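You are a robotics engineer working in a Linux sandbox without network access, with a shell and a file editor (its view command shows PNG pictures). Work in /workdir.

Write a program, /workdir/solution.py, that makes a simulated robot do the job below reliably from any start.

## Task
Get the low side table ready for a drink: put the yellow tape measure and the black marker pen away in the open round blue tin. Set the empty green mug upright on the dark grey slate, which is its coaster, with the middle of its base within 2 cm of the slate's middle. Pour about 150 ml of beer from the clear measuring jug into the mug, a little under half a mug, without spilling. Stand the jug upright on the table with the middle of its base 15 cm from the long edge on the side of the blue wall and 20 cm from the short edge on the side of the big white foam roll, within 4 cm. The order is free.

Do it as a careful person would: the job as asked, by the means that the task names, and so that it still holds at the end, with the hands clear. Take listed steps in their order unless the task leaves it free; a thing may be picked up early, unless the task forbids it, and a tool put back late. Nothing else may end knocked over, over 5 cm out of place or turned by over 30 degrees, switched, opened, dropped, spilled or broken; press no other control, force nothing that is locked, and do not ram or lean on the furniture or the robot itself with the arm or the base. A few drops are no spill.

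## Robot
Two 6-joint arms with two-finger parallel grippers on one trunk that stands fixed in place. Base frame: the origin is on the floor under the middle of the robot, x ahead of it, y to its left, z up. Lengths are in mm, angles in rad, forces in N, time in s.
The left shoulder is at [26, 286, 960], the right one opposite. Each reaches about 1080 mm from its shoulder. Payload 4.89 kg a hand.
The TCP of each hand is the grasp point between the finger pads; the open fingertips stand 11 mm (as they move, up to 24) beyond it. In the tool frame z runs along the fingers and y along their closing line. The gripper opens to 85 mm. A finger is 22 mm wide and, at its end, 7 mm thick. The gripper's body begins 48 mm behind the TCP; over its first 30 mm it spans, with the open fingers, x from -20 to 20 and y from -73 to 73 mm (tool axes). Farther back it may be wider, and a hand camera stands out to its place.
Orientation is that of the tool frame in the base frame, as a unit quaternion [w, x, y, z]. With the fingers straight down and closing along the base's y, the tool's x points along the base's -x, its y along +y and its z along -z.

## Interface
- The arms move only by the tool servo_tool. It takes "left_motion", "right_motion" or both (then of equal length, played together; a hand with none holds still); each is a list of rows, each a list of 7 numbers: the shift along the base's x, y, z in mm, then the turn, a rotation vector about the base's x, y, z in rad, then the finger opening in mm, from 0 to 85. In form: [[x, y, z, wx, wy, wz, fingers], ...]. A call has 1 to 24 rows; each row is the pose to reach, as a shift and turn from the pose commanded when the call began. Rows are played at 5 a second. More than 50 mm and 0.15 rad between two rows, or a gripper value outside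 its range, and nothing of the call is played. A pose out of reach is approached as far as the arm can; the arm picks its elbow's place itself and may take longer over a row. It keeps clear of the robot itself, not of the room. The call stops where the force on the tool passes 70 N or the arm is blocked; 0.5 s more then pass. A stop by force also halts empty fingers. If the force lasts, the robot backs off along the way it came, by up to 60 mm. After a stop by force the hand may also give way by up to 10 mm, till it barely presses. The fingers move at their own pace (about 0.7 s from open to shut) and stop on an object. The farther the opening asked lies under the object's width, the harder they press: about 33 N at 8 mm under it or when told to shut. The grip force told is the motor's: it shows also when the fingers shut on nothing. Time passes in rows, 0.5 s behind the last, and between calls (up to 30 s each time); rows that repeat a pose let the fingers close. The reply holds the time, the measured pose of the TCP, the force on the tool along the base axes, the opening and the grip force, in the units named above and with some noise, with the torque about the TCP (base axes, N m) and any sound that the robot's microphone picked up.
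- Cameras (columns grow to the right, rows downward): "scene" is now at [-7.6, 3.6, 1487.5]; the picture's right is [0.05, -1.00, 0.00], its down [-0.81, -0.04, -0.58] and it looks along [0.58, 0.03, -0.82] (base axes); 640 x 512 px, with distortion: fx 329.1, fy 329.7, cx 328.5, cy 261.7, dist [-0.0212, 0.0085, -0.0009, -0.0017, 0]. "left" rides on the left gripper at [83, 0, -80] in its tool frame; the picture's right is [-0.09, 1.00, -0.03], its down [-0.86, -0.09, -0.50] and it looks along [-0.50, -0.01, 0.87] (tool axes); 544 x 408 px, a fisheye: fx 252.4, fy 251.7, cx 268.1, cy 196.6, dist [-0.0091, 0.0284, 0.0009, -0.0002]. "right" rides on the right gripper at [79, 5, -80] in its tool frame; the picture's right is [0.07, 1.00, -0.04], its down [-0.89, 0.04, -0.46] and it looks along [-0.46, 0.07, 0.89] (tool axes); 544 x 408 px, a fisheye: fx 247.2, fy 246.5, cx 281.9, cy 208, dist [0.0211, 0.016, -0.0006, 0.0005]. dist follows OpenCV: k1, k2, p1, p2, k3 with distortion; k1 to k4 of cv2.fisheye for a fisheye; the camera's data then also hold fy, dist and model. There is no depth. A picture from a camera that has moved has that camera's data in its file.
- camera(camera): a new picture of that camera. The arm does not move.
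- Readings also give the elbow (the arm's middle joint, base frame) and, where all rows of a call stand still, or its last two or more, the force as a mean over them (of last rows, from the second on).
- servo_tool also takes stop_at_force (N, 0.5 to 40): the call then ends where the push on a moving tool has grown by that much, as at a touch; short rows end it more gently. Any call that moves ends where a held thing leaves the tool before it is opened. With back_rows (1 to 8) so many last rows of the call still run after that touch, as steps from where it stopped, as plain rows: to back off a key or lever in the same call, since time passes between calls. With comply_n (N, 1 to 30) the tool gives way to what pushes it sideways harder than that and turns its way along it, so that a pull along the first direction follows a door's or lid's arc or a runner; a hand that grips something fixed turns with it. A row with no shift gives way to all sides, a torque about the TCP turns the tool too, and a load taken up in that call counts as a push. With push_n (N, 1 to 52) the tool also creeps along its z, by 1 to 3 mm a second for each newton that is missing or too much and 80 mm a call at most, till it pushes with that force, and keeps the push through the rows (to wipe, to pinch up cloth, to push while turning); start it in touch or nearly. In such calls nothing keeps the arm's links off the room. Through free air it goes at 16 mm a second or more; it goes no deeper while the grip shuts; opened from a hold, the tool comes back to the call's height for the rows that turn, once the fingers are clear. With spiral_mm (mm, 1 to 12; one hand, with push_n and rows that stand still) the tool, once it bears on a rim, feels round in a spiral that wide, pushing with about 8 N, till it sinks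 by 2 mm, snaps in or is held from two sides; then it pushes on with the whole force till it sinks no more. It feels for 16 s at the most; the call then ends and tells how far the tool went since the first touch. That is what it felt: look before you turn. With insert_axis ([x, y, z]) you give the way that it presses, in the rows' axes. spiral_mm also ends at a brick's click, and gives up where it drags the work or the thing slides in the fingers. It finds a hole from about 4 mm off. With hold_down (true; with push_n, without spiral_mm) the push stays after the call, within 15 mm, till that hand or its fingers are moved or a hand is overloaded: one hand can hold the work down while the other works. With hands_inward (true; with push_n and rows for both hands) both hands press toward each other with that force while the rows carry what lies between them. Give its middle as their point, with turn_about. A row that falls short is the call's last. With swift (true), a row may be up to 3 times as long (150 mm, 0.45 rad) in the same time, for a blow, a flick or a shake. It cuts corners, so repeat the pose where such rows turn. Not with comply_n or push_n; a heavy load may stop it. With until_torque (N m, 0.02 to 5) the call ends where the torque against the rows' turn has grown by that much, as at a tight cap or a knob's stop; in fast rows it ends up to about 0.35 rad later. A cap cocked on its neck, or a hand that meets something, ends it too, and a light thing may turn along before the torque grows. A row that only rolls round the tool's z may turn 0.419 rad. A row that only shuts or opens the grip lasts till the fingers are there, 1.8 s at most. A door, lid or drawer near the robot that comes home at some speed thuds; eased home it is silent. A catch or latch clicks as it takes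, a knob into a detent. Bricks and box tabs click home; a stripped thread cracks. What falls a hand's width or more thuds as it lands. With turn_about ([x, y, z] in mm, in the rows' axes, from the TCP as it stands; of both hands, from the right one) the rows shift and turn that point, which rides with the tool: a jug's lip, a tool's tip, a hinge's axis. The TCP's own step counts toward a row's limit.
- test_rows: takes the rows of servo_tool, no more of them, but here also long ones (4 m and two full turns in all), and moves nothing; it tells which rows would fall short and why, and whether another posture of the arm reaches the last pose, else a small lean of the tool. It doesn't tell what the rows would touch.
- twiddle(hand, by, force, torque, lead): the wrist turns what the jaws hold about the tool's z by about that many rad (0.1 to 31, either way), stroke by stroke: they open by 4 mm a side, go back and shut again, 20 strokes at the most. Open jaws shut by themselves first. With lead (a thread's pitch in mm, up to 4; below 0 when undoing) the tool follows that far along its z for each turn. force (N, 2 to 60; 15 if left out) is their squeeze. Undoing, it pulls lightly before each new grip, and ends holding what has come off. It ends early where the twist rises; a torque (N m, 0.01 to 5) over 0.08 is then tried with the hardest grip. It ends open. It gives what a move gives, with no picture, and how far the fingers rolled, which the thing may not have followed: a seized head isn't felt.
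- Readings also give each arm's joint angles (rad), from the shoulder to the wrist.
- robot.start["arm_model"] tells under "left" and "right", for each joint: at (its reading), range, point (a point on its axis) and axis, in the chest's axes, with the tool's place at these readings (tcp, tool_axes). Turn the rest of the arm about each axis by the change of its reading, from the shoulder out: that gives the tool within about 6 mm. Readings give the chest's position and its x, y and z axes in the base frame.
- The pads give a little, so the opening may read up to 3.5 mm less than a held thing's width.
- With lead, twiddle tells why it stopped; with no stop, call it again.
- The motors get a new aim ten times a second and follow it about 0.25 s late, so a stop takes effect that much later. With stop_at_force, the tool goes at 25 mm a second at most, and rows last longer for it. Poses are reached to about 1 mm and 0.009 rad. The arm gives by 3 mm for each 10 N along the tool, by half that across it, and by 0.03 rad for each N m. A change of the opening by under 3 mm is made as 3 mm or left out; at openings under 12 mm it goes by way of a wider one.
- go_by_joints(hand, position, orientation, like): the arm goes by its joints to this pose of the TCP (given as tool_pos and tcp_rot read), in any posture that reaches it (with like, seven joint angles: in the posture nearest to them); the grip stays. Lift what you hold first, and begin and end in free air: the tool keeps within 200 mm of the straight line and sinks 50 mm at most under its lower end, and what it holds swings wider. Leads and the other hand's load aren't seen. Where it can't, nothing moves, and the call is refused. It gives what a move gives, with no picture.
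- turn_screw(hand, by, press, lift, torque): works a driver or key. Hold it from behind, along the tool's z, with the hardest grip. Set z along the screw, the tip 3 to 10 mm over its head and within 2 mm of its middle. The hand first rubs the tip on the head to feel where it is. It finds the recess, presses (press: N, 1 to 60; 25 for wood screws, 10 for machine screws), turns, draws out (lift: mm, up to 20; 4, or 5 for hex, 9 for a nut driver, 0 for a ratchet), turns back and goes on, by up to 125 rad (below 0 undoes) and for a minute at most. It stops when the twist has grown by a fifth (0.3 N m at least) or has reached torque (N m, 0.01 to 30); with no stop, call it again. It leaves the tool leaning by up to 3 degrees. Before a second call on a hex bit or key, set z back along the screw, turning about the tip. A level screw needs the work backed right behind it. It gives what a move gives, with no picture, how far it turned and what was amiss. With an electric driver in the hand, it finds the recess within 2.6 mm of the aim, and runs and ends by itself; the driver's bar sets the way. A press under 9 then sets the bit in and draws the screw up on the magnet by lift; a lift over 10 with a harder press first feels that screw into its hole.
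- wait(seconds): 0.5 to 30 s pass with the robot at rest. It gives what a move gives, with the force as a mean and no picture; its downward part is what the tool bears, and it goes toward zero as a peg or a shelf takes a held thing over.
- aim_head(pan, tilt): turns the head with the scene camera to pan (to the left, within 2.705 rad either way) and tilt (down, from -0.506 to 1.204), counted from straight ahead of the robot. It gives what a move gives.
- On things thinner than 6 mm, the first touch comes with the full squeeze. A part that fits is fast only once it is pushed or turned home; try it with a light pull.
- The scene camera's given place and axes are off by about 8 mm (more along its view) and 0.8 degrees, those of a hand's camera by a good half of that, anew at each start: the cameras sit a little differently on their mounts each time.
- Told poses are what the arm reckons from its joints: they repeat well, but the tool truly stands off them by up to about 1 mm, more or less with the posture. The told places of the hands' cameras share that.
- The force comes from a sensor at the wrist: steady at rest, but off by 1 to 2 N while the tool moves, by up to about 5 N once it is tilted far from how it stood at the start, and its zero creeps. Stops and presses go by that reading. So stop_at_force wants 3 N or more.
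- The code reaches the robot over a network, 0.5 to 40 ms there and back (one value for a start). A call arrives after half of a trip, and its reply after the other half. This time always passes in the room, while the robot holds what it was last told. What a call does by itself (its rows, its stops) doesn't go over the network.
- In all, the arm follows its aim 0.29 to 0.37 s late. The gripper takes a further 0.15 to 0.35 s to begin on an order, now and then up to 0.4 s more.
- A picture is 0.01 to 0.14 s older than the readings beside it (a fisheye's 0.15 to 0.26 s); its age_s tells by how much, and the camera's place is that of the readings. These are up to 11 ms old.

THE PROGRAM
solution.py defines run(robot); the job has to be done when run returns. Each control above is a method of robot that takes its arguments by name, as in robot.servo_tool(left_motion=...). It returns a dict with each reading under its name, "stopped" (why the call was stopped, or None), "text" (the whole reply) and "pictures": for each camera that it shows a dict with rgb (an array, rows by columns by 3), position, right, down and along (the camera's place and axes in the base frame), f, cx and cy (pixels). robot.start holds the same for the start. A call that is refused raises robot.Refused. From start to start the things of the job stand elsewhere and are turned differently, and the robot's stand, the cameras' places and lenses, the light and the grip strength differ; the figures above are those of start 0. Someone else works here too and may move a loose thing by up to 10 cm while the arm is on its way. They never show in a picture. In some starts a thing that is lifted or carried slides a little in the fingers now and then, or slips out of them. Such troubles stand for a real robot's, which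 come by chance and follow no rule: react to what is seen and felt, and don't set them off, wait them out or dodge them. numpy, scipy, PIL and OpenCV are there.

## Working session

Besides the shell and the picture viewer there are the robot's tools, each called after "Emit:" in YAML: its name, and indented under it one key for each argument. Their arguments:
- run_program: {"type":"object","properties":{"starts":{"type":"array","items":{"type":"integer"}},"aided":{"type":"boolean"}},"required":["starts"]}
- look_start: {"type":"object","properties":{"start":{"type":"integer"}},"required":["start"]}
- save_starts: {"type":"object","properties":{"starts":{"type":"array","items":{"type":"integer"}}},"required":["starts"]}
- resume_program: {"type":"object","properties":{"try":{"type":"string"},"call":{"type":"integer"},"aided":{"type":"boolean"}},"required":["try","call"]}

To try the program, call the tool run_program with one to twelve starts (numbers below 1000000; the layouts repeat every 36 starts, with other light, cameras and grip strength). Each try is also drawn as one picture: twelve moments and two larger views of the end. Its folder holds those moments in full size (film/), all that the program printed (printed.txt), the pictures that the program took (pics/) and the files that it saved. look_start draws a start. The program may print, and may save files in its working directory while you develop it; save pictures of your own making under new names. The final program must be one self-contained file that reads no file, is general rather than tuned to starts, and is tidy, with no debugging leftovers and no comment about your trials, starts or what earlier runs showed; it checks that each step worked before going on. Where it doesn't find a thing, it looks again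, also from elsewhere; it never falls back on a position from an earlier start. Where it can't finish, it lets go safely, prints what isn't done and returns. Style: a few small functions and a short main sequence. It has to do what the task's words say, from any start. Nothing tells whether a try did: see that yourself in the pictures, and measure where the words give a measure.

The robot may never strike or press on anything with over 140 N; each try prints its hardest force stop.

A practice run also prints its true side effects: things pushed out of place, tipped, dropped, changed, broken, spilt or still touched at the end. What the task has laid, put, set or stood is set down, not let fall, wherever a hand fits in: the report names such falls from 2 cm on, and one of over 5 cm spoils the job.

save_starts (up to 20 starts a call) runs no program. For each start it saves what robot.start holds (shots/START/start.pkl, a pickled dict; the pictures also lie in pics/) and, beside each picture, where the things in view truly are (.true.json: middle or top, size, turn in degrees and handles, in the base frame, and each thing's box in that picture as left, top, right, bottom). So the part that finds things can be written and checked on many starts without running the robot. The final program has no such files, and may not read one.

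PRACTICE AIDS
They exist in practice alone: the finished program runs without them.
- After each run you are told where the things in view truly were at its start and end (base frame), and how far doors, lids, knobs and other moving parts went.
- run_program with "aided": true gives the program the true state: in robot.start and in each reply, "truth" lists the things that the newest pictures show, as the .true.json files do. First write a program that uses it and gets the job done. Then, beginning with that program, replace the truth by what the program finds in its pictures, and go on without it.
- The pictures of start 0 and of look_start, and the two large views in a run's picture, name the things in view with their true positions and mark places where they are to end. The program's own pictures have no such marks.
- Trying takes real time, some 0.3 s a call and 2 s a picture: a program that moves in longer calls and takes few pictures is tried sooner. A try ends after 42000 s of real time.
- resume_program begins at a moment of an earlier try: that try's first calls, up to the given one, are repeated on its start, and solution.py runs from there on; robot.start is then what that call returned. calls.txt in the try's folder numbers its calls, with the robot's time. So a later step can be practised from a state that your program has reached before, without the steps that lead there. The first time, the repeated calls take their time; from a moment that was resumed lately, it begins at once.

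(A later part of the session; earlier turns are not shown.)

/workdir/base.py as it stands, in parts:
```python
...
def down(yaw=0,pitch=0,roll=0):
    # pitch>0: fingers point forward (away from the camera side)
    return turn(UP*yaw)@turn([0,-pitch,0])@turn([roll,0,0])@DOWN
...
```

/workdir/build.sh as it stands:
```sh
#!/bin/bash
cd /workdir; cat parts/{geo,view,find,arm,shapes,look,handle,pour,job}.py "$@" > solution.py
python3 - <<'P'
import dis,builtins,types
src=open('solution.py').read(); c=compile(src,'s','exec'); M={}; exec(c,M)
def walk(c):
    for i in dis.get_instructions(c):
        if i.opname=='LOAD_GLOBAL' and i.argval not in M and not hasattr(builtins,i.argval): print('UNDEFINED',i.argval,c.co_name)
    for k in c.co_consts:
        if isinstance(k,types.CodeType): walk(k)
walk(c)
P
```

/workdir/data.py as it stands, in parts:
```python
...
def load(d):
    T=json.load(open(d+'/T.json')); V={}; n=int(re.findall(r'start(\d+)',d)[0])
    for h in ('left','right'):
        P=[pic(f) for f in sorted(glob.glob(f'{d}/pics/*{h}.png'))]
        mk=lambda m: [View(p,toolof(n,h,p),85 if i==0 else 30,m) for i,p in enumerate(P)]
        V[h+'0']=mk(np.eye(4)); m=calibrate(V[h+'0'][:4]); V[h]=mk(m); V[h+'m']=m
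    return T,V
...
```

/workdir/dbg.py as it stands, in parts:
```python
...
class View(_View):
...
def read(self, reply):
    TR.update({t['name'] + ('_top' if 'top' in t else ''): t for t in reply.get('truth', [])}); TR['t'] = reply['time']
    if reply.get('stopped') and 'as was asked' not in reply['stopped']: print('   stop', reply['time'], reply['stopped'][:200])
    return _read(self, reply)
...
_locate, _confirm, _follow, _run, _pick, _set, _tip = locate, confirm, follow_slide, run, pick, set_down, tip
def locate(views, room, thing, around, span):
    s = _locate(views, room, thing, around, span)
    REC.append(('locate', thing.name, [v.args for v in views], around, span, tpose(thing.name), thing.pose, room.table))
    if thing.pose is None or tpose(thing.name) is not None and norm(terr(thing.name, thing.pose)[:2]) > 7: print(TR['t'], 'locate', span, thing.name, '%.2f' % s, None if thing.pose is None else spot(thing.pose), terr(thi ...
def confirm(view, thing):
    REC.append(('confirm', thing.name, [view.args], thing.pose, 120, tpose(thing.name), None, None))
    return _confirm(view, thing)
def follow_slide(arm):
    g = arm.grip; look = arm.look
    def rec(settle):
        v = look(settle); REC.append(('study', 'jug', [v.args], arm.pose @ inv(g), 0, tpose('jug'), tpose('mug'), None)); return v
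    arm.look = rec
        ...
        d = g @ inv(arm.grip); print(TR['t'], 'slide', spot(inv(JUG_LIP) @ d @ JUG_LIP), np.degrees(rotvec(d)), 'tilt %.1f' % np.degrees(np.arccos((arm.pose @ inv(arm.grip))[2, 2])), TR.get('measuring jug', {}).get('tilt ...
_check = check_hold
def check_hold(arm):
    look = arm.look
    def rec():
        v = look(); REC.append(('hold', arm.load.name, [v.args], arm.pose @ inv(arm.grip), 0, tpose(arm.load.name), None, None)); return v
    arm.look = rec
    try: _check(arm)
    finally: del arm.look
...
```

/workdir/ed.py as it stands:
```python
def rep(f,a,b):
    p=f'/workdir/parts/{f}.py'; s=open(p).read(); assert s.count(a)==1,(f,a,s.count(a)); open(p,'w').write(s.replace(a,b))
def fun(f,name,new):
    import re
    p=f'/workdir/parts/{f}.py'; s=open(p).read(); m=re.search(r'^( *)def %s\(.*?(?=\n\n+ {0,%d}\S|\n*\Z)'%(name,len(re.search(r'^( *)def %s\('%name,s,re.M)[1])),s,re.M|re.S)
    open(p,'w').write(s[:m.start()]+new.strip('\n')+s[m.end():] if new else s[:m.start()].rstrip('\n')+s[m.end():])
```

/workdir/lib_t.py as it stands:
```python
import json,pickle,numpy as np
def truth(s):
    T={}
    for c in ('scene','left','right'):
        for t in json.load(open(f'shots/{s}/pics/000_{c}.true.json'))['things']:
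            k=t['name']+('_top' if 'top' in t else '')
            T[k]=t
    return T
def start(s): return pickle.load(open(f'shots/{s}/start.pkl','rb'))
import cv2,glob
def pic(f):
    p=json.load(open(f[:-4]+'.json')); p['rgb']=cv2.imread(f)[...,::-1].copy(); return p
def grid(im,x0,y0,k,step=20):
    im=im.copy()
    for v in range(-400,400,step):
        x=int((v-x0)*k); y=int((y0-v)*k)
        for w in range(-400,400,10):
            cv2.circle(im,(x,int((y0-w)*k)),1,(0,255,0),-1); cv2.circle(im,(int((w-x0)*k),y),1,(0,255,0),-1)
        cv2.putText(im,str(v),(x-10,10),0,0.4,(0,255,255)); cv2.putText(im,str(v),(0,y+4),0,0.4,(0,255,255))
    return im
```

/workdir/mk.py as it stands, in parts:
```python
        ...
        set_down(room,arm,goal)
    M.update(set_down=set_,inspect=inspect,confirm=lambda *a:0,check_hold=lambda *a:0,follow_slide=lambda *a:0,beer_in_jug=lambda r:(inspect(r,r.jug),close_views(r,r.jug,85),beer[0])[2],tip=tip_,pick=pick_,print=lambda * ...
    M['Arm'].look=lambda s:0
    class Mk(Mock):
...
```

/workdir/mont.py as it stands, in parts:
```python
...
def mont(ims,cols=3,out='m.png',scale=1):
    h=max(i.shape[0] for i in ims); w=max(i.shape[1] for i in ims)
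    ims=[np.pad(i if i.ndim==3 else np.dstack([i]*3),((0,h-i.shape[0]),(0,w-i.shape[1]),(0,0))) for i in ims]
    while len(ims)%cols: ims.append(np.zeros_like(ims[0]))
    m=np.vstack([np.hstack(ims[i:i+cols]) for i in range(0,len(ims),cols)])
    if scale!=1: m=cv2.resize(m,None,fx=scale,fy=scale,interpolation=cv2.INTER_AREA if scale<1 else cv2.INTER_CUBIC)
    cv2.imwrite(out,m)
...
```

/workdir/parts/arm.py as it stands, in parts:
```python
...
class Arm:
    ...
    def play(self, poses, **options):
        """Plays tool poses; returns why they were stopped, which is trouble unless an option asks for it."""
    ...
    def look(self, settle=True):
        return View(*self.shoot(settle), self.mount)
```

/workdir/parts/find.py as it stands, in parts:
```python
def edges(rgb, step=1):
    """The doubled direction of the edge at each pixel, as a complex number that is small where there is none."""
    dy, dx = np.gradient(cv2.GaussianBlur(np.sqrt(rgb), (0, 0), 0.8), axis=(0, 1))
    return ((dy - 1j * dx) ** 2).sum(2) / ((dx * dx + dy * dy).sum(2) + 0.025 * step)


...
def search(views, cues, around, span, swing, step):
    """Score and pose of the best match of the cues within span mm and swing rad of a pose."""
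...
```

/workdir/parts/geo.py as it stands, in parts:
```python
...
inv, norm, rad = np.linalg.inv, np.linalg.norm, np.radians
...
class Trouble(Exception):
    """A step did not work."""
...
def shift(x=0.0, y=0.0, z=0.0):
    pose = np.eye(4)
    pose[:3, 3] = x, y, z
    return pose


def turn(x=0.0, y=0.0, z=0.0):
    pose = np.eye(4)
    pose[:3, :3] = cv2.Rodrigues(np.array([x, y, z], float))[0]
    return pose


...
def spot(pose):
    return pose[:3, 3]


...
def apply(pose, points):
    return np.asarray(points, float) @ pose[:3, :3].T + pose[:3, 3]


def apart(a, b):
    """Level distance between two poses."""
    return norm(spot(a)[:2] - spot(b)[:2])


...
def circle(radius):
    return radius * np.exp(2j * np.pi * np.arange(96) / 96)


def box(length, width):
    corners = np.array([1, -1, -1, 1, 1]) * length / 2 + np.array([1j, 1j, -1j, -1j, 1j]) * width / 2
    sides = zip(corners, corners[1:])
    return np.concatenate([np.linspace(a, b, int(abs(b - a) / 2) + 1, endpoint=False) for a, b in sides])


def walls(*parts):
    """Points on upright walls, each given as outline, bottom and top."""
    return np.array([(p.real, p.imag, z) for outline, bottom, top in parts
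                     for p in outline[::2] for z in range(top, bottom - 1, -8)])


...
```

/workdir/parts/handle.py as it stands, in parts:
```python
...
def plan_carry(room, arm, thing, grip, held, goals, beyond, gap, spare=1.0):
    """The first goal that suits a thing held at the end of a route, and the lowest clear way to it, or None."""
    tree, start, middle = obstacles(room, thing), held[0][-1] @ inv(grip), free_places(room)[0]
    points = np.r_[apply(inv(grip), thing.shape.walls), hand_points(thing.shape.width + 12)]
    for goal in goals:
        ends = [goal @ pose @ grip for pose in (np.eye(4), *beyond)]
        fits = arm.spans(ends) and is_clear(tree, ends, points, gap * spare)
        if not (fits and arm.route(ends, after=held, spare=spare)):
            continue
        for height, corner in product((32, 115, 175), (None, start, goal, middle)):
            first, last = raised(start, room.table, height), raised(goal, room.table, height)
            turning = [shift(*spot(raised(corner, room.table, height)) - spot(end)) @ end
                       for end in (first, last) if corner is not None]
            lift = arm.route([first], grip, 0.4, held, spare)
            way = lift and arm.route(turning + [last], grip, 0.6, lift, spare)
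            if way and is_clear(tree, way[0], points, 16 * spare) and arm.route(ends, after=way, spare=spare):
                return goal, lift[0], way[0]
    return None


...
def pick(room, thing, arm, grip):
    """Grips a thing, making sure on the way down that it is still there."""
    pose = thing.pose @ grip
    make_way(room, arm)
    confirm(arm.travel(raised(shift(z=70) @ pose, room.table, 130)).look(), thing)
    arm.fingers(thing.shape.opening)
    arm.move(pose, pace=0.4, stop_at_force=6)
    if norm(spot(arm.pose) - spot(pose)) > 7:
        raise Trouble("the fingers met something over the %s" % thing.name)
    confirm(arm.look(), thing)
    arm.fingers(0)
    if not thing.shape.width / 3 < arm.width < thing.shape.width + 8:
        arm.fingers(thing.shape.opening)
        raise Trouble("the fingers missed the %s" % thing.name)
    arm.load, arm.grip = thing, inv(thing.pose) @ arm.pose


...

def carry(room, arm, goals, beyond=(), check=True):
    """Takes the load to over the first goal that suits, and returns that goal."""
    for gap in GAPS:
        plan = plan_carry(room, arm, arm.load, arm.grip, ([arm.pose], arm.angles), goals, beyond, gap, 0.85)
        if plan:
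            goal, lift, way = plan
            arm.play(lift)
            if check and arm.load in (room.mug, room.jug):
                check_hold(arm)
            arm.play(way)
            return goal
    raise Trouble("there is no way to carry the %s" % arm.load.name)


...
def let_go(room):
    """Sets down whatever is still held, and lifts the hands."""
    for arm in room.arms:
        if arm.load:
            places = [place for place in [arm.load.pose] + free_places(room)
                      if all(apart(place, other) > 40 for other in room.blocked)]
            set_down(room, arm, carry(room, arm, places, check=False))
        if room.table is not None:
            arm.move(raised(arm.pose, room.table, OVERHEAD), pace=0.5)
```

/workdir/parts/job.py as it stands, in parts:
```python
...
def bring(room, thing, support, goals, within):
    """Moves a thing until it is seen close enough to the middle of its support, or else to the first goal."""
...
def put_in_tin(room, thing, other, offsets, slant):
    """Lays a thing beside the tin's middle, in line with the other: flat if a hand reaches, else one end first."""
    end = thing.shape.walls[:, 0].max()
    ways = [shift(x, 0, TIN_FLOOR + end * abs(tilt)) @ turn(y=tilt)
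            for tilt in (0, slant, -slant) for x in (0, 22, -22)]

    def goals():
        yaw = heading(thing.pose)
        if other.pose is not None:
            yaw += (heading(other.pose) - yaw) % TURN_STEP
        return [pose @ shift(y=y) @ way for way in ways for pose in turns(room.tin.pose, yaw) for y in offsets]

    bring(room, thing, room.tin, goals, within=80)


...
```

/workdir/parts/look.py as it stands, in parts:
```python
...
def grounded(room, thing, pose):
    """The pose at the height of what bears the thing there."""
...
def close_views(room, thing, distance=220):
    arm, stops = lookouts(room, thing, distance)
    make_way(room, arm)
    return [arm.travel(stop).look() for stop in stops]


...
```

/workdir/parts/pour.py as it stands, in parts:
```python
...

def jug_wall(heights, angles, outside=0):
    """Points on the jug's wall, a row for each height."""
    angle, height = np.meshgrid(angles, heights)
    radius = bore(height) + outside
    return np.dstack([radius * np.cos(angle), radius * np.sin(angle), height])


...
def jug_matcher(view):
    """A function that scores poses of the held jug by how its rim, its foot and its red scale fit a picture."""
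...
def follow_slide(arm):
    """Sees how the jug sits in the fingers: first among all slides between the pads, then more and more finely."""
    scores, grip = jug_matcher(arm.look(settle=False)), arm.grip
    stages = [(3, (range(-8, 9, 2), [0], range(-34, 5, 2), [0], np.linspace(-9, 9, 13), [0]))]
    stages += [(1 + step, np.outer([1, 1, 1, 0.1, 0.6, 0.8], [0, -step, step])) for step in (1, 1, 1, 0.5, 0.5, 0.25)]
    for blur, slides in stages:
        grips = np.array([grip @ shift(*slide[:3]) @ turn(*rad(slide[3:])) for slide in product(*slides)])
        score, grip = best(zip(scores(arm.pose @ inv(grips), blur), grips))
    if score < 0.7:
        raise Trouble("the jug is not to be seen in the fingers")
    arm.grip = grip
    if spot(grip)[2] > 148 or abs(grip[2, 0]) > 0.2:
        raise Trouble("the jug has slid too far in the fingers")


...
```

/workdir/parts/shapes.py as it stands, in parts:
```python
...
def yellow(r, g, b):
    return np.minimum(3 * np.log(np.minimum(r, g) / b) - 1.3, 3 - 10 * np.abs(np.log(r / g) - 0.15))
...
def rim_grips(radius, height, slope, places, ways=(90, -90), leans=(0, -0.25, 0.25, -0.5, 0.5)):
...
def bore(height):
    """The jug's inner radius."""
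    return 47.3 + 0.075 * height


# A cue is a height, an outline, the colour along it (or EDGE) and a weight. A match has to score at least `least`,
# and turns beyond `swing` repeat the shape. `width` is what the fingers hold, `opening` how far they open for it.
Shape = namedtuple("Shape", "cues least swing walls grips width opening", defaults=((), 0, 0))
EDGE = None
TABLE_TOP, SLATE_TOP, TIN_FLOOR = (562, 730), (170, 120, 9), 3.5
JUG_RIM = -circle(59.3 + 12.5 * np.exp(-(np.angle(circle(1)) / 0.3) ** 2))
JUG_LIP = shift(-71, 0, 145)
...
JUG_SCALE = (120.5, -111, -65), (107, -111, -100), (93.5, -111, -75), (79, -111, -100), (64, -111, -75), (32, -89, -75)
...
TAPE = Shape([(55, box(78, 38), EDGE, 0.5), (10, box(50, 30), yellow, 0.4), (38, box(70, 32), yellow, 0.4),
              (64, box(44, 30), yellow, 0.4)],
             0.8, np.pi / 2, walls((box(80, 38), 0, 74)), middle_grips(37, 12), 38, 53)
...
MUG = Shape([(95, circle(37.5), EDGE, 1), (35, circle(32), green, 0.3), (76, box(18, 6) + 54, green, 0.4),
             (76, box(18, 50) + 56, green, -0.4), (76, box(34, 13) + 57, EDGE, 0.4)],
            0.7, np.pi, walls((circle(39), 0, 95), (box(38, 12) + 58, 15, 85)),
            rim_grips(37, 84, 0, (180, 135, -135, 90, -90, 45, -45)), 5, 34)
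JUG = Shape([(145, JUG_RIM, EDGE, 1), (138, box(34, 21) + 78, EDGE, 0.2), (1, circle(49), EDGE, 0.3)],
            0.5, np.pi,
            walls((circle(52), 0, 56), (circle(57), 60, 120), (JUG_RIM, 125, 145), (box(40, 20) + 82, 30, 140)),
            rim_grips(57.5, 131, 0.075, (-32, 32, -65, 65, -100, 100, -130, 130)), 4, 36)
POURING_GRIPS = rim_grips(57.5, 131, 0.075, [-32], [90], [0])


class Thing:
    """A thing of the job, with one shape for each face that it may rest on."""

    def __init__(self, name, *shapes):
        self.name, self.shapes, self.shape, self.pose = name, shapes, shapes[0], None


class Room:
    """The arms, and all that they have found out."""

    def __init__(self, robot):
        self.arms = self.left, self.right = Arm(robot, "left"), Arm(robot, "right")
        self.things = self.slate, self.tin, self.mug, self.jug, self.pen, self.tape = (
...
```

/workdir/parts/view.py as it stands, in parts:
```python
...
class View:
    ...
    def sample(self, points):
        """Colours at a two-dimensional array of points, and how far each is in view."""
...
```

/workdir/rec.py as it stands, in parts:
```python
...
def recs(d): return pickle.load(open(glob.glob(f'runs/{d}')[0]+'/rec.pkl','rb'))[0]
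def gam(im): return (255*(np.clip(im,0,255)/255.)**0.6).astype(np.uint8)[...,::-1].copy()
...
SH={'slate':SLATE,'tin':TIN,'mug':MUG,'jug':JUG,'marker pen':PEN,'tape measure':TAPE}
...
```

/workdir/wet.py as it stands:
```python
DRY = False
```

View /workdir/m.png

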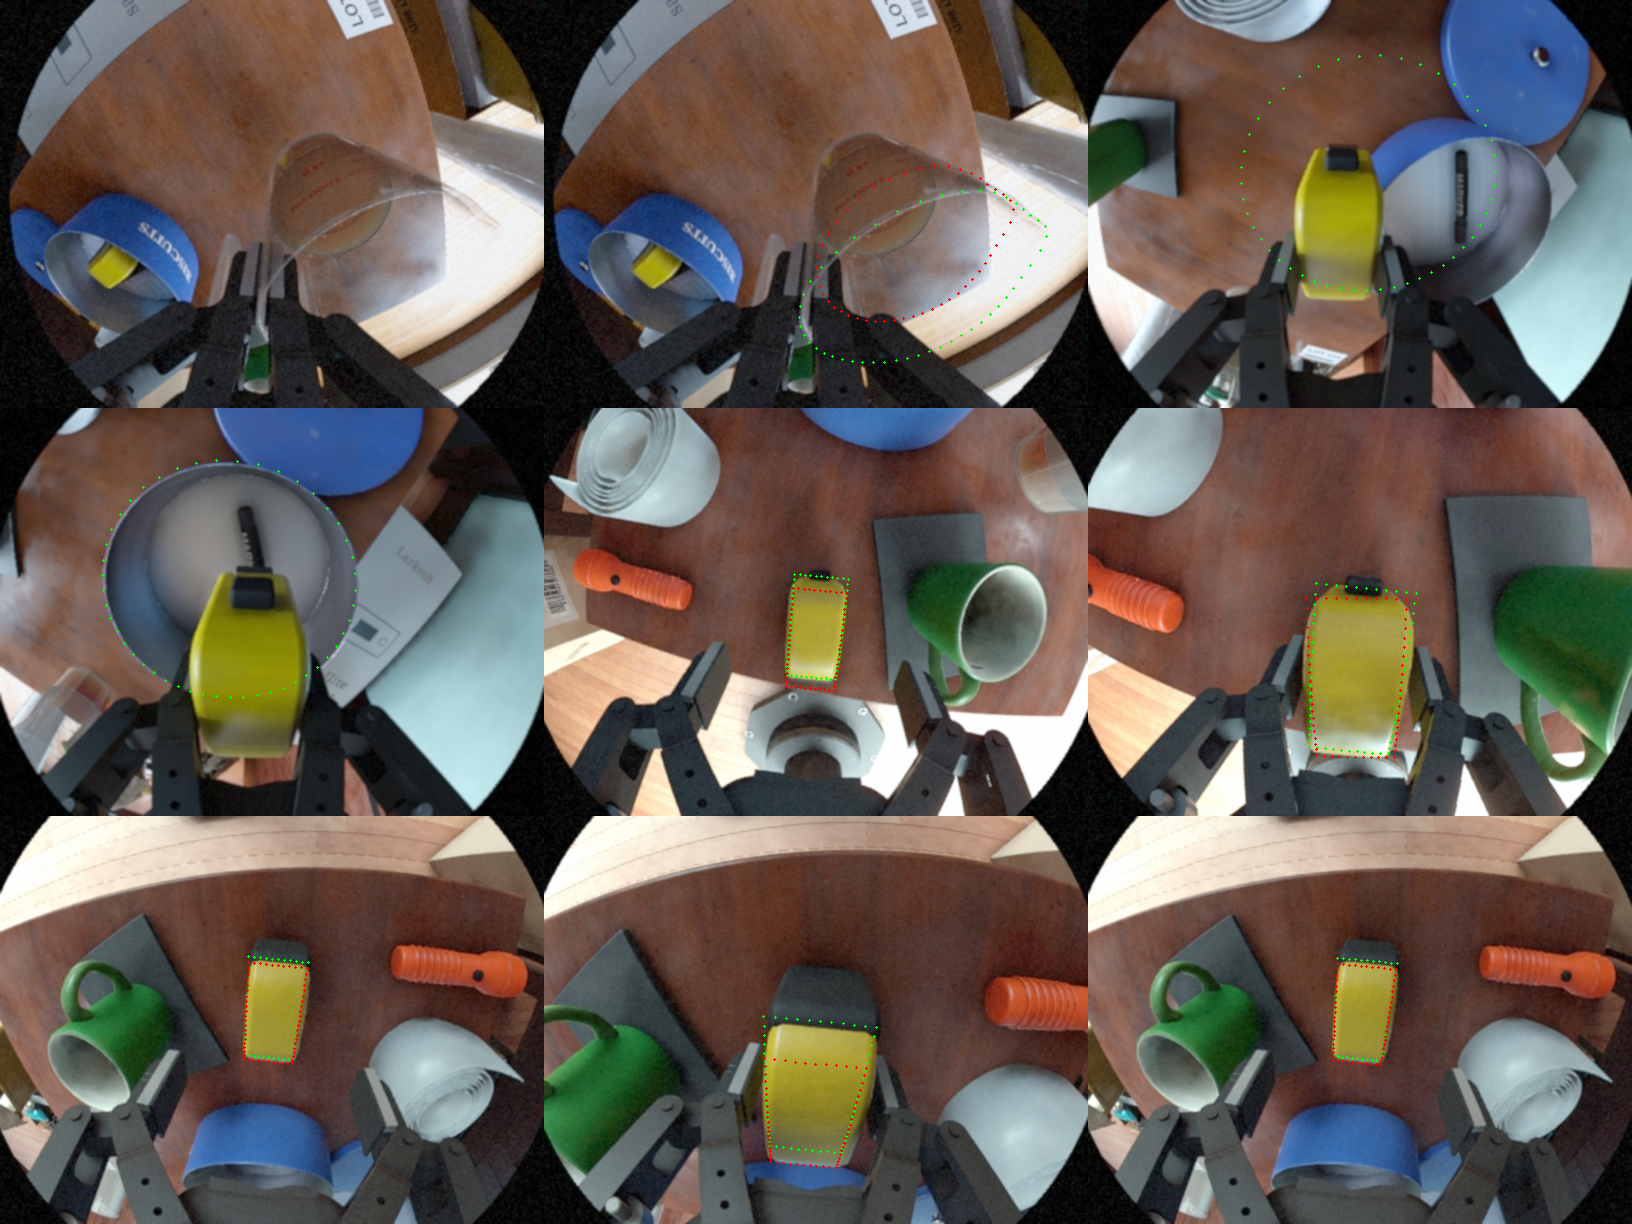

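```bash
cd /workdir && cat > ev_hold.py <<'P'
from rec import *
import os
def coarse(v,tool,grip):
    sc=jug_matcher(v); out=[]
    for ds in (range(-14,5,2),range(-36,-19,2)):
        G=np.array([grip@shift(x,y,z)@turn(y=rad(t)) for x in range(-6,7,3) for y in (-2,0,2) for z in ds for t in np.linspace(-4.5,4.5,7)])
        out.append(sc(tool@inv(G),2).max())
    return out
for d in sorted(glob.glob('runs/0[12][670]_*')):
    if not os.path.exists(d+'/rec.pkl') or '010' in d: continue
    o=[]
    for r in recs(d[5:]):
        if r[0]=='hold':
            v=View(*r[2][0]); tool=r[2][0][1]; grip=inv(r[3])@tool
            h,s=(max(search([v],SH[r[1]].cues[:1],tool@shift(z=k)@inv(grip),8,0,2)[0] for k in ds) for ds in (range(-4,16,2),range(20,40,2)))
            o.append('%s %.2f/%.2f'%(r[1],h,s)+(' (%.2f/%.2f)'%tuple(coarse(v,tool,grip)) if r[1]=='jug' else ''))
    print(d[5:],*o[:5],sep=' | ')
P
python3 ev_hold.py
cat > ev_tape.py <<'P'
from rec import *
import os
D=[]
for d in sorted(glob.glob('runs/020_*')):
    g=None
    for r in recs(d[5:]):
        if r[0]=='confirm' and r[1]=='tape measure': g=inv(r[3])@r[2][0][1]
        if r[0]=='confirm' and r[1]=='tin' and g is not None: D.append((d[-3:],View(*r[2][0]),r[2][0][1],g))
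for cue in [(55,box(78,38)),(66,box(60,37)),(68,box(50,36))]:
    print(cue[0])
    for n,v,tool,g in D:
        print(n,*['%2.0f'%(100*search([v],[(*cue,None,1)],tool@shift(z=k)@inv(g),8,0,2)[0]) for k in range(-12,44,4)])
P
python3 ev_tape.py
```

```text
016_start12
016_start137
016_start18
016_start22
016_start34
016_start69
017_start12 | mug 0.32/0.18 | jug 0.22/0.13 (0.80/0.49) | jug 0.33/0.19 (1.02/0.61)
017_start137 | mug 0.35/0.15 | jug 0.17/0.12 (0.70/0.53) | jug 0.26/0.16 (0.88/0.56)
017_start200 | mug 0.33/0.24 | jug 0.12/0.36 (0.51/0.84) | jug 0.28/0.16 (0.75/0.49) | jug 0.20/0.21 (0.80/0.62)
017_start301 | mug 0.33/0.23 | jug 0.19/0.16 (0.66/0.57) | jug 0.32/0.19 (0.99/0.63)
017_start34 | mug 0.30/0.22 | jug 0.23/0.14 (0.50/0.28) | jug 0.30/0.22 (0.89/0.62) | jug 0.33/0.20 (0.93/0.59)
017_start402 | mug 0.34/0.26 | jug 0.21/0.17 (0.81/0.57) | jug 0.23/0.18 (0.79/0.63) | jug 0.22/0.15 (0.88/0.60)
017_start503 | mug 0.33/0.25 | jug 0.25/0.14 (0.80/0.51) | jug 0.22/0.14 (0.85/0.59)
017_start604 | mug 0.32/0.22 | jug 0.27/0.13 (0.85/0.54) | jug 0.21/0.14 (0.86/0.57)
020_start720 | mug 0.34/0.19 | jug 0.15/0.26 (0.70/0.64) | jug 0.16/0.25 (0.68/0.65) | jug 0.17/0.25 (0.68/0.64) | jug 0.16/0.24 (0.67/0.65)
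020_start725 | mug 0.33/0.25 | jug 0.23/0.15 (0.75/0.58) | jug 0.21/0.17 (0.83/0.65)
020_start727 | mug 0.34/0.23 | jug 0.19/0.08 (0.78/0.54) | jug 0.15/0.14 (0.85/0.64)
020_start729 | mug 0.33/0.14 | jug 0.12/0.38 (0.55/0.82) | jug 0.33/0.11 (0.77/0.48) | jug 0.18/0.15 (0.86/0.57)
020_start731 | mug 0.33/0.23 | jug 0.27/0.08 (0.86/0.51) | jug 0.16/0.18 (0.84/0.60)
020_start734 | mug 0.35/0.23 | jug 0.24/0.14 (0.83/0.56) | jug 0.24/0.14 (0.87/0.54)
020_start736 | mug 0.33/0.31 | jug 0.31/0.16 (0.85/0.57) | jug 0.26/0.20 (0.83/0.69)
020_start737 | mug 0.33/0.18 | jug 0.13/0.13 (0.76/0.55) | jug 0.23/0.18 (0.89/0.62)
020_start739 | mug 0.33/0.17 | jug 0.22/0.14 (0.81/0.48) | jug 0.25/0.15 (0.90/0.57)
55
720 13 14 14 15 16 17 18 20 22 20 17 13  9  5
725  6  8 10  9  9 12  8 11 17 21 23 25 25 24
727  4 10 14 13 11  9  3  9 16 17 20 20 21 21
729  7  8  9 11 14 16 11  7 13 20 24 26 28 28
731  5  5  6  5  6  8  7 15 18 19 18 19 19 19
736  6  7  7  6  7  7  2 10 18 23 24 23 22 21
737 10 10 11 15 18 19 18 19 17 16 14 12  8  6
739  4  5  7  7  7  7  6  7 14 20 23 25 26 27
739  4  6  8 12 11  7  6 10 14 15 12 14 17 16
66
720  9 12 15 19 24 26 28 28 28 28 27 24 21 16
725  5  5  4  6  9 10 10  8  7 13 18 21 23 24
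727  3  4  9 13 16 16 11  5  5  9 13 15 16 14
729  5  6  5  7 13 13 15 13  7  6  9 14 17 18
731  4  3  4  7  7  7  9  2  7 12 15 18 19 17
736  5  4  5  5  6  6  7  5  4  9 14 18 20 21
737  7  9 12 18 21 23 26 26 27 26 25 22 19 14
739  5  4  4  5  8  9 10 10 17 21 24 24 24 23
739  4  3  3  7  9  9  8 10 14 18 21 22 21 17
68
720  5  5 10 19 24 28 28 27 24 23 22 20 19 19
725  5  6  7  7  7  7  6 10 19 23 25 26 27 25
727  3  4  9 13 15 12  7  5 14 15 15 17 19 19
729  5  6  6  9 11 11 11  7 10 17 22 24 25 26
731  4  5  5  6  6  8  4 14 17 18 18 18 20 20
736  5  6  6  6  6  5  2  7 16 20 21 21 19 19
737  4  5 11 18 22 25 25 23 24 23 21 20 18 17
739  5  7  7  9  9 10 10 10 12 15 17 20 16 15
739  5  6  6  5  6  6  6 14 19 18 20 21 21 20
```

```bash
cd /workdir && python3 - <<'P'
from ed import *
import re
# marks of held vessels
fun('pour','jug_wall','')
fun('pour','jug_matcher','')
rep('shapes','''    return 47.3 + 0.075 * height
''','''    return 47.3 + 0.075 * height


def jug_wall(heights, angles, outside=0):
    """Points on the jug's wall, a row for each height."""
    angle, height = np.meshgrid(angles, heights)
    radius = bore(height) + outside
    return np.dstack([radius * np.cos(angle), radius * np.sin(angle), height])
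''')
rep('shapes','''POURING_GRIPS = rim_grips(57.5, 131, 0.075, [-32], [90], [0])
''','''POURING_GRIPS = rim_grips(57.5, 131, 0.075, [-32], [90], [0])

# What a hand sees of a vessel that it holds: points, whether they are red print or else an edge, and a weight.
MUG_MARKS = [(at_height(circle(37.5), 95), False, 1)]
JUG_MARKS = [(at_height(JUG_RIM, 145), False, 1), (jug_wall([1], rad(np.arange(-150, -25, 6)), 1.6)[0], False, 0.3),
             (np.hstack([jug_wall([z], rad(np.arange(*ends, 2.5)), 2) for z, *ends in JUG_SCALE])[0], True, 0.6)]
''')
rep('geo','''def walls(*parts):''','''def at_height(outline, height):
    return np.c_[outline.real, outline.imag, np.full(len(outline), height)]


def walls(*parts):''')
open('parts/find.py','a').write('''

def matcher(view, marks):
    """A function that scores many poses of a held vessel by how its marks fit a picture."""
    redness, lines = np.log(view.rgb + 4) @ [1, -1, 0], edges(view.rgb)
    red = np.clip(12 * (redness - cv2.GaussianBlur(redness, (0, 0), 4)), 0, 1)
    maps = np.float32(np.dstack([lines.real, lines.imag, red]) * view.free[..., None])

    def scores(poses, blur):
        total, blurred = 0, cv2.GaussianBlur(maps, (0, 0), blur)
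        for points, printed, weight in marks:
            pixels = np.float32(view.pixels(points @ poses[:, :3, :3].swapaxes(1, 2) + poses[:, None, :3, 3]))
            real, imaginary, ink = cv2.split(cv2.remap(blurred, pixels, None, cv2.INTER_LINEAR))
            along = 2 * np.angle(np.gradient(pixels @ [1, 1j], axis=1))
            total = total + weight * (ink if printed else real * np.cos(along) + imaginary * np.sin(along)).mean(1)
        return total

    return scores
''')
rep('pour','jug_matcher(arm.look(settle=False))','matcher(arm.look(settle=False), JUG_MARKS)')
P
cat > ev_hold.py <<'P'
from rec import *
import os
def coarse(v,tool,grip,marks):
    sc=matcher(v,marks); out=[]
    for ds in (range(-14,5,2),range(-36,-19,2)):
        G=np.array([grip@shift(x,y,z)@turn(y=rad(t)) for x in range(-6,7,3) for y in (-2,0,2) for z in ds for t in np.linspace(-4.5,4.5,7)])
        out.append(sc(tool@inv(G),2).max())
    return out
class A: pass
for d in sorted(glob.glob('runs/0[12][70]_*')):
    if not os.path.exists(d+'/rec.pkl') or '010' in d: continue
    o=[]
    for r in recs(d[5:]):
        if r[0]=='hold':
            v=View(*r[2][0]); tool=r[2][0][1]; grip=inv(r[3])@tool
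            o.append(r[1]+' %.2f/%.2f'%tuple(coarse(v,tool,grip,JUG_MARKS if r[1]=='jug' else MUG_MARKS)))
        if r[0]=='confirm' and r[1]=='slate':
            o.append('mug2 %.2f/%.2f'%tuple(coarse(View(*r[2][0]),r[2][0][1],grip,MUG_MARKS)))
        if r[0]=='confirm' and r[1] in('tape measure','tin'):
            o.append('%s %.0f'%(r[1][:3],np.clip(yellow(*cv2.split(View(*r[2][0]).rgb+4)),0,1).sum(1).max()))
    print(d[5:],*o[:9],sep=' | ')
P
./build.sh; python3 ev_hold.py
```

```text
017_start12 | mug 0.39/0.18 | mug2 0.40/0.14 | tin 78 | tap 62 | tap 119 | jug 0.80/0.49 | jug 1.02/0.61
017_start137 | mug 0.40/0.11 | mug2 0.39/0.08 | tin 73 | tap 72 | tap 127 | tap 72 | tap 126 | tap 72 | tap 127
017_start200 | mug 0.37/0.18 | mug2 0.38/0.23 | tin 9 | tap 62 | tap 109 | tin 99 | jug 0.51/0.84 | jug 0.75/0.49 | jug 0.80/0.62
017_start301 | mug 0.37/0.17 | mug2 0.38/0.12 | tin 34 | tap 61 | tap 103 | tin 92 | jug 0.66/0.57 | jug 0.99/0.63
017_start34 | mug 0.34/0.17 | mug2 0.36/0.12 | tin 2 | tap 56 | tap 94 | tin 90 | jug 0.50/0.28 | jug 0.89/0.62 | jug 0.93/0.59
017_start402 | mug 0.38/0.26 | mug2 0.40/0.19 | tin 43 | tap 242 | tap 259 | tap 245 | tap 269 | tin 156 | jug 0.81/0.57
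017_start503 | mug 0.37/0.26 | mug2 0.41/0.24 | tin 3 | tap 111 | tap 123 | tin 103 | jug 0.80/0.51 | jug 0.85/0.59
017_start604 | mug 0.37/0.16 | mug2 0.37/0.13 | tin 38 | tap 59 | tap 102 | tin 93 | jug 0.85/0.54 | jug 0.86/0.57
020_start720 | mug 0.40/0.13 | mug2 0.39/0.08 | tin 66 | tap 145 | tap 148 | tin 124 | jug 0.70/0.64 | jug 0.68/0.65 | jug 0.68/0.64
020_start725 | mug 0.37/0.17 | mug2 0.39/0.18 | tin 42 | tap 65 | tap 126 | tin 126 | jug 0.75/0.58 | jug 0.83/0.65
020_start727 | mug 0.39/0.19 | mug2 0.40/0.10 | tin 112 | tap 112 | tap 142 | tin 128 | jug 0.78/0.54 | jug 0.85/0.64
020_start729 | mug 0.37/0.12 | mug2 0.37/0.06 | tin 33 | tap 57 | tap 106 | tin 96 | jug 0.55/0.82 | jug 0.77/0.48 | jug 0.86/0.57
020_start731 | mug 0.36/0.21 | mug2 0.39/0.14 | tin 11 | tap 65 | tap 119 | tin 124 | jug 0.86/0.51 | jug 0.84/0.60
020_start734 | mug 0.39/0.16 | mug2 0.40/0.13 | tin 62 | tap 60 | tap 122 | tap 67 | tap 123 | tap 67 | tap 125
020_start736 | mug 0.38/0.25 | mug2 0.36/0.17 | tin 80 | tap 97 | tap 113 | tin 108 | jug 0.85/0.57 | jug 0.83/0.69
020_start737 | mug 0.37/0.18 | mug2 0.38/0.08 | tin 32 | tap 61 | tap 116 | tin 116 | jug 0.76/0.55 | jug 0.89/0.62
020_start739 | mug 0.37/0.22 | mug2 0.37/0.19 | tin 7 | tap 65 | tap 118 | tin 89 | tap 66 | tap 118 | tin 117
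```

```bash
cd /workdir && cat > ev_tape.py <<'P'
from rec import *
D=[]
for d in sorted(glob.glob('runs/020_*')):
    g=None
    for r in recs(d[5:]):
        if r[0]=='confirm' and r[1]=='tape measure': g=inv(r[3])@r[2][0][1]
        if r[0]=='confirm' and r[1]=='tin' and g is not None: D.append((d[-3:],View(*r[2][0]),r[2][0][1],g))
for d in sorted(glob.glob('runs/017_*')):
    g=None
    for r in recs(d[5:]):
        if r[0]=='confirm' and r[1]=='tape measure': g=shift(z=-18)@inv(r[3])@r[2][0][1]
        if r[0]=='confirm' and r[1]=='tin' and g is not None: D.append(('s'+d[-3:],View(*r[2][0]),r[2][0][1],g))
def marks(r,y): 
    arc=circle(r)[8:41]; return [(np.c_[arc.real,np.full(len(arc),s*y),37+arc.imag],False,1) for s in (1,-1)]
for r,y in ((36,18.5),(38,18.5),(37,17.5)):
    print(r,y); ims=[]; M=marks(r,y)
    for n,v,tool,g in D:
        sc=matcher(v,M); o=[]
        for z in range(-8,44,4):
            G=np.array([shift(z=z)@g@shift(x,y)@turn(y=rad(t)) for x in range(-6,7,3) for y in (-2,0,2) for t in np.linspace(-4.5,4.5,7)])
            o.append(sc(tool@inv(G),2).max())
        print('%5s'%n,*['%2.0f'%(100*s) for s in o])
        im=gam(v.rgb*(.5+.5*v.free[...,None]))
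        for m in M:
            for p in v.pixels(apply(tool@inv(g),m[0])): cv2.circle(im,tuple(np.int32(p).tolist()),1,(0,0,255),-1)
        ims.append(im[100:,150:390])
mont(ims,6)
P
python3 ev_tape.py
```

```text
36 18.5
  720 29 37 36 34 37 36 34 30 24 17 11  6 -3
  725  4  6  8 12 16 22 29 34 36 36 36 39 39
  727  1  3  7 14 21 21 23 29 34 38 40 40 41
  729  1  2  6 12 18 24 28 33 38 41 43 46 46
  731  5  6  9 13 16 17 25 28 34 36 41 39 38
  736  5  7  9 14 19 26 29 33 35 39 39 40 41
  737 23 25 30 34 33 33 32 26 20 16 13  9  4
  739  0 -0  1  4 10 16 19 24 29 38 44 49 50
  739  4  7 11 12 13 17 24 30 33 37 38 39 38
 s200  5 10 14 16 22 25 25 31 40 48 46 47 50
 s301  8 11 14 16 20 25 36 40 42 43 43 45 45
 st34  1  5 10 11 17 23 32 36 43 47 51 52 48
 s402  2  6 10 13 17 22 27 29 31 30 33 36 36
 s503  5 10 12 13 19 23 28 32 39 44 43 45 46
 s604  2  7 11 13 17 21 27 32 41 42 49 53 53
38 18.5
  720 29 33 36 32 33 34 34 34 25 22 13  8  2
  725  3  5  7 10 14 19 24 31 36 38 39 38 39
  727  2  4  7 11 19 23 24 28 32 36 39 41 41
  729  1  2  4  9 16 22 27 31 38 42 44 46 47
  731  7  8  8 12 14 17 20 27 31 36 37 40 38
  736  3  6  7 12 18 22 30 32 36 39 42 41 41
  737 22 26 28 32 34 31 29 28 22 16 15 13  8
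  739  0  0  0  4  7 15 19 24 29 31 39 45 49
  739  3  5  9 14 16 17 21 27 32 34 37 37 37
 s200  5  9 14 16 20 23 27 29 34 46 50 47 48
 s301 10 12 14 18 19 21 28 36 44 44 45 45 45
 st34  2  5 10 12 15 20 26 33 42 48 52 54 52
 s402  2  4  9 12 15 22 28 29 30 32 32 36 38
 s503  5  9 13 15 18 22 24 29 38 41 45 45 46
 s604  2  6 10 13 14 21 23 29 36 42 47 52 55
37 17.5
  720 34 33 31 34 33 32 31 21 19 10  3 -3 -8
  725  5  8 12 15 20 24 30 34 34 35 34 34 34
  727  1  6 10 17 24 25 27 31 33 37 36 37 38
  729  2  5 10 17 23 26 29 33 37 39 40 42 41
  731  5  8 11 14 16 20 28 31 36 35 39 36 34
  736  7  7 11 17 24 32 33 34 36 36 37 36 36
  737 24 28 33 32 31 27 26 20 12 12  9  4 -1
  739  0  1  4  8 13 18 27 30 33 41 47 52 53
  739  6  8 13 17 19 22 29 33 33 37 35 34 33
 s200  7 10 15 19 24 28 31 37 45 51 47 45 46
 s301  9 13 17 21 20 26 33 47 44 43 43 41 40
 st34  4  9 12 17 21 25 33 40 48 49 50 44 39
 s402  6 10 11 15 19 24 28 31 32 30 29 26 25
 s503  8 10 13 20 23 25 31 39 42 45 43 42 40
 s604  6  9 11 16 24 24 33 37 44 50 53 53 47
```

View /workdir/m.png

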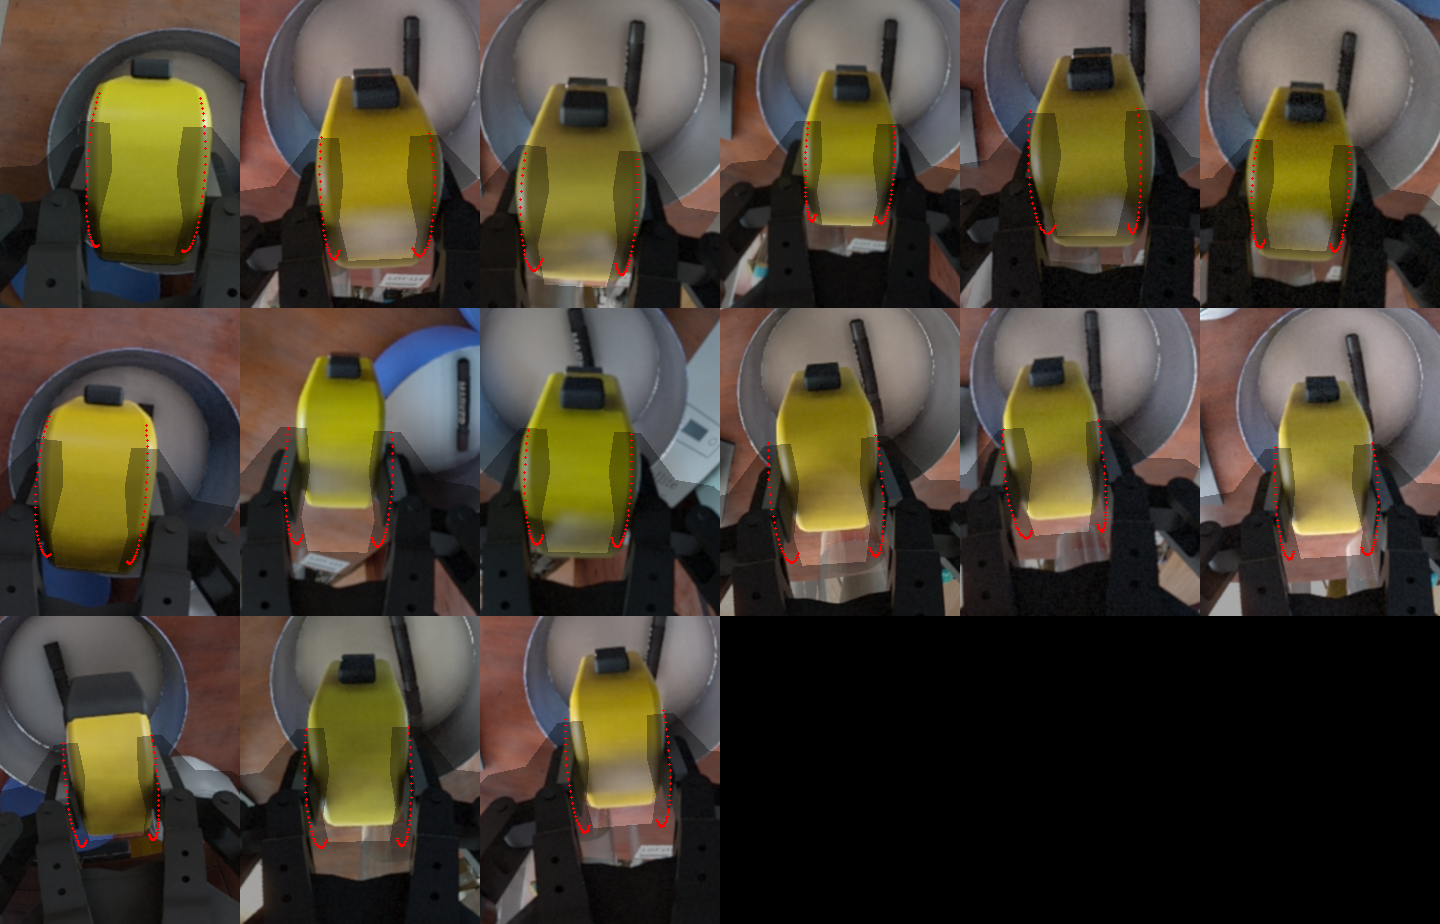

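```bash
cd /workdir && sed -i '/^def marks/,$d' ev_tape.py && cat >> ev_tape.py <<'P'
for n,v,tool,g in D:
    o=[]
    for z in (68,72,76):
        rgb,_=v.sample(apply(tool@inv(g),[[(x,y,z) for y in range(-19,20)] for x in range(-25,26,5)]))
        o.append((yellow(*cv2.split(rgb+4))>0).mean(1).max())
    print(n,*['%.2f'%s for s in o])
P
python3 ev_tape.py
```

```text
720 1.00 0.97 0.92
725 1.00 0.95 0.90
727 1.00 0.95 0.87
729 0.97 0.92 0.87
731 0.95 0.92 0.87
736 1.00 0.97 0.92
737 0.97 0.95 0.92
739 0.69 0.67 0.59
739 1.00 0.97 0.90
s200 0.77 0.72 0.67
s301 0.82 0.74 0.67
st34 0.77 0.74 0.64
s402 0.82 0.77 0.74
s503 0.82 0.72 0.69
s604 0.79 0.74 0.69
```

```bash
cd /workdir && python3 - <<'P'
from ed import *
fun('handle','check_hold','''
def slid(grip, *ranges):
    """The grip after every slide made of the given shifts and turns in degrees, along and about the tool's axes."""
    return np.array([grip @ shift(*slide[:3]) @ turn(*rad(slide[3:])) for slide in product(*ranges)])


def has_slipped(arm):
    """Whether the load hangs near the fingertips: the tape then looks too narrow, a vessel fits better lower down."""
    shape, view = arm.load.shape, arm.look(settle=False)
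    if shape is TAPE:
        rgb, _ = view.sample(apply(arm.pose @ inv(arm.grip), TAPE_TOP))
        return (yellow(*cv2.split(rgb + 4)) > 0).mean(1).max() < 0.8
    scores = matcher(view, JUG_MARKS if shape is JUG else MUG_MARKS)
    held, slipped = (slid(arm.grip, range(-6, 7, 3), (-2, 0, 2), depths, [0], np.linspace(-4.5, 4.5, 7), [0])
                     for depths in (range(-14, 5, 2), range(-36, -19, 2)))
    return scores(arm.pose @ inv(slipped), 2).max() > 1.15 * scores(arm.pose @ inv(held), 2).max()


def play_watching(room, arm, lift, way):
    """Carries the load, with a look at it after each stretch; one that has slipped is to stay where it is."""
    thing = arm.load
    for stretch in filter(None, (lift, way[:4], way[4:10], way[10:])):
        arm.play(stretch)
        if has_slipped(arm) and thing.is_news("slipped"):
            thing.pose = grounded(room, thing, arm.pose @ inv(arm.grip))
            raise Trouble("the %s has slipped in the fingers" % thing.name)
''')
rep('handle','''            arm.play(lift)
            if check and arm.load in (room.mug, room.jug):
                check_hold(arm)
            arm.play(way)
''','''            if watch and any(arm.load.shape is shape for shape in (TAPE, MUG, JUG)):
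                play_watching(room, arm, lift, way)
            else:
                arm.play(lift)
                arm.play(way)
''')
rep('handle','check=True','watch=True')
rep('handle','check=False','watch=False')
rep('handle','(32, 115, 175)','(32, 138, 190)')
rep('pour','''np.array([grip @ shift(*slide[:3]) @ turn(*rad(slide[3:])) for slide in product(*slides)])''','slid(grip, *slides)')
rep('shapes','''JUG_RIM = -circle''','''TAPE_TOP = [[(x, y, 72) for y in range(-19, 20)] for x in range(-25, 26, 5)]
JUG_RIM = -circle''')
rep('shapes','''name, shapes, shapes[0], None
''','''name, shapes, shapes[0], None
        self.alarms = {}

    def is_news(self, alarm):
        """Whether to heed an alarm: not if it was raised here before and a closer look found the thing in place."""
        before, self.alarms[alarm] = self.alarms.get(alarm), self.pose
        return before is None or apart(before, self.pose) > 6
''')
fun('look','confirm','''
def confirm(view, thing, slack=4):
    """Makes sure that a thing's outline, or else the whole thing, still matches best where it was found."""
    for cues in (thing.shape.cues[:1], thing.shape.cues):
        here, _ = search([view], cues, thing.pose, slack, min(thing.shape.swing, 0.1), 2)
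        anywhere, _ = search([view], cues, thing.pose, 120, thing.shape.swing, 2)
        if here > max(0.86 * anywhere, 0.22):
            return
    if thing.is_news("moved"):
        raise Trouble("the %s has been moved" % thing.name)
''')
rep('handle','''    confirm(arm.look(), thing)
''','''    confirm(arm.look(), thing, slack=14 if thing is room.tape else 4)
''')
rep('job','''    bring(room, thing, room.tin, goals, within=80)''','''    if other.pose is not None and room.tin.pose is not None and apart(other.pose, room.tin.pose) < 90:
        locate(close_views(room, other), room, other, other.pose, 130)
    bring(room, thing, room.tin, goals, within=80)''')
s=open('dbg.py').read()
s=s.replace('def confirm(view, thing):','def confirm(view, thing, slack=4):').replace('_confirm(view, thing)\n','_confirm(view, thing, slack)\n')
s=s.replace('_check = check_hold\ndef check_hold(arm):','_check = has_slipped\ndef has_slipped(arm):').replace("    def rec():\n        v = look();","    def rec(settle):\n        v = look(settle);").replace('try: _check(arm)','try: return _check(arm)')
open('dbg.py','w').write(s)
s=open('mk.py').read().replace('check_hold=lambda *a:0','has_slipped=lambda *a:0,locate=lambda *a:0'); open('mk.py','w').write(s)
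P
./build.sh dbg.py wet.py; awk 'length>120 {print FILENAME":"FNR": "$0}' parts/*.py; time bash mkall.sh | awk '{$2=$3=$4="";print}' | paste - - | cut -c1-200
python3 - <<'P'
from rec import *
class A: pass
for d in ('020_start720','017_start301','017_start34','017_start137'):
  for r in [r for r in recs(d) if r[0]=='hold' and r[1]=='jug'][:1]+[r for r in recs(d) if r[0]=='study'][:4]:
    v=View(*r[2][0]); a=A(); a.pose=r[2][0][1]; g=a.grip=inv(r[3])@a.pose; a.look=lambda settle:v
    try: follow_slide(a); print(d,r[0],spot(inv(g)@a.grip),'%.2f'%matcher(v,JUG_MARKS)((a.pose@inv(a.grip))[None],1.25)[0])
    except Trouble as e: print(d,r[0],e)
P
```

```text
Traceback    last):	File    in <module>
020_start720 hold [-3.7  0.5  3. ] 0.83
017_start301 hold [-4.  -1.2  1.5] 0.81
017_start301 study [-4.  -1.2  1.5] 1.13
017_start301 study [-0.3  0.7  0.5] 0.97
017_start301 study [-0.8  0.7  0.2] 0.97
017_start301 study [ 0.8 -0.5 -0.2] 1.14
017_start34 hold the jug is not to be seen in the fingers
017_start34 study [0.3 0.5 0.7] 1.10
017_start34 study [ 1.3 -0.2  0.2] 0.98
017_start34 study [-1.5  1.3  0.2] 0.95
017_start34 study [ 1.8 -1.  -0.5] 1.11
017_start137 hold [-2.3 -1.7  0.7] 0.83
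017_start137 study [-0.3 -1.5 -2.3] 1.04
017_start137 study [ 1.7  0.2 -0.7] 0.97
017_start137 study [-2.7  0.3  1.3] 1.01
017_start137 study [ 2.2 -1.  -1.9] 1.06
real	0m0.837s
user	0m1.493s
sys	0m0.085s
```

```bash
cd /workdir && tail -5 a.txt; sed -i "s/M\['Arm'\].look=lambda s:0/M['Arm'].look=lambda s,settle=0:0/" mk.py; grep -n "class Thing" -A16 parts/shapes.py
```

```text
  File "/workdir/mk.py", line 24, in pick_
    def pick_(room,t,arm,g): log.append('%s:%s%d'%(t.name[:3],arm.hand[0],round(np.degrees(np.arccos(-g[2,2]))))); pick(room,t,arm,g)
                                                                                                                   ~~~~^^^^^^^^^^^^^^
  File "<string>", line 683, in pick
TypeError: <lambda>() got an unexpected keyword argument 'slack'
91:class Thing:
92-    """A thing of the job, with one shape for each face that it may rest on."""
93-
94-    def __init__(self, name, *shapes):
95-        self.name, self.shapes, self.shape, self.pose = name, shapes, shapes[0], None
96-        self.alarms = {}
97-
98-    def is_news(self, alarm):
99-        """Whether to heed an alarm: not if it was raised here before and a closer look found the thing in place."""
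100-        before, self.alarms[alarm] = self.alarms.get(alarm), self.pose
101-        return before is None or apart(before, self.pose) > 6
102-
103-
104-class Room:
105-    """The arms, and all that they have found out."""
106-
107-    def __init__(self, robot):
```

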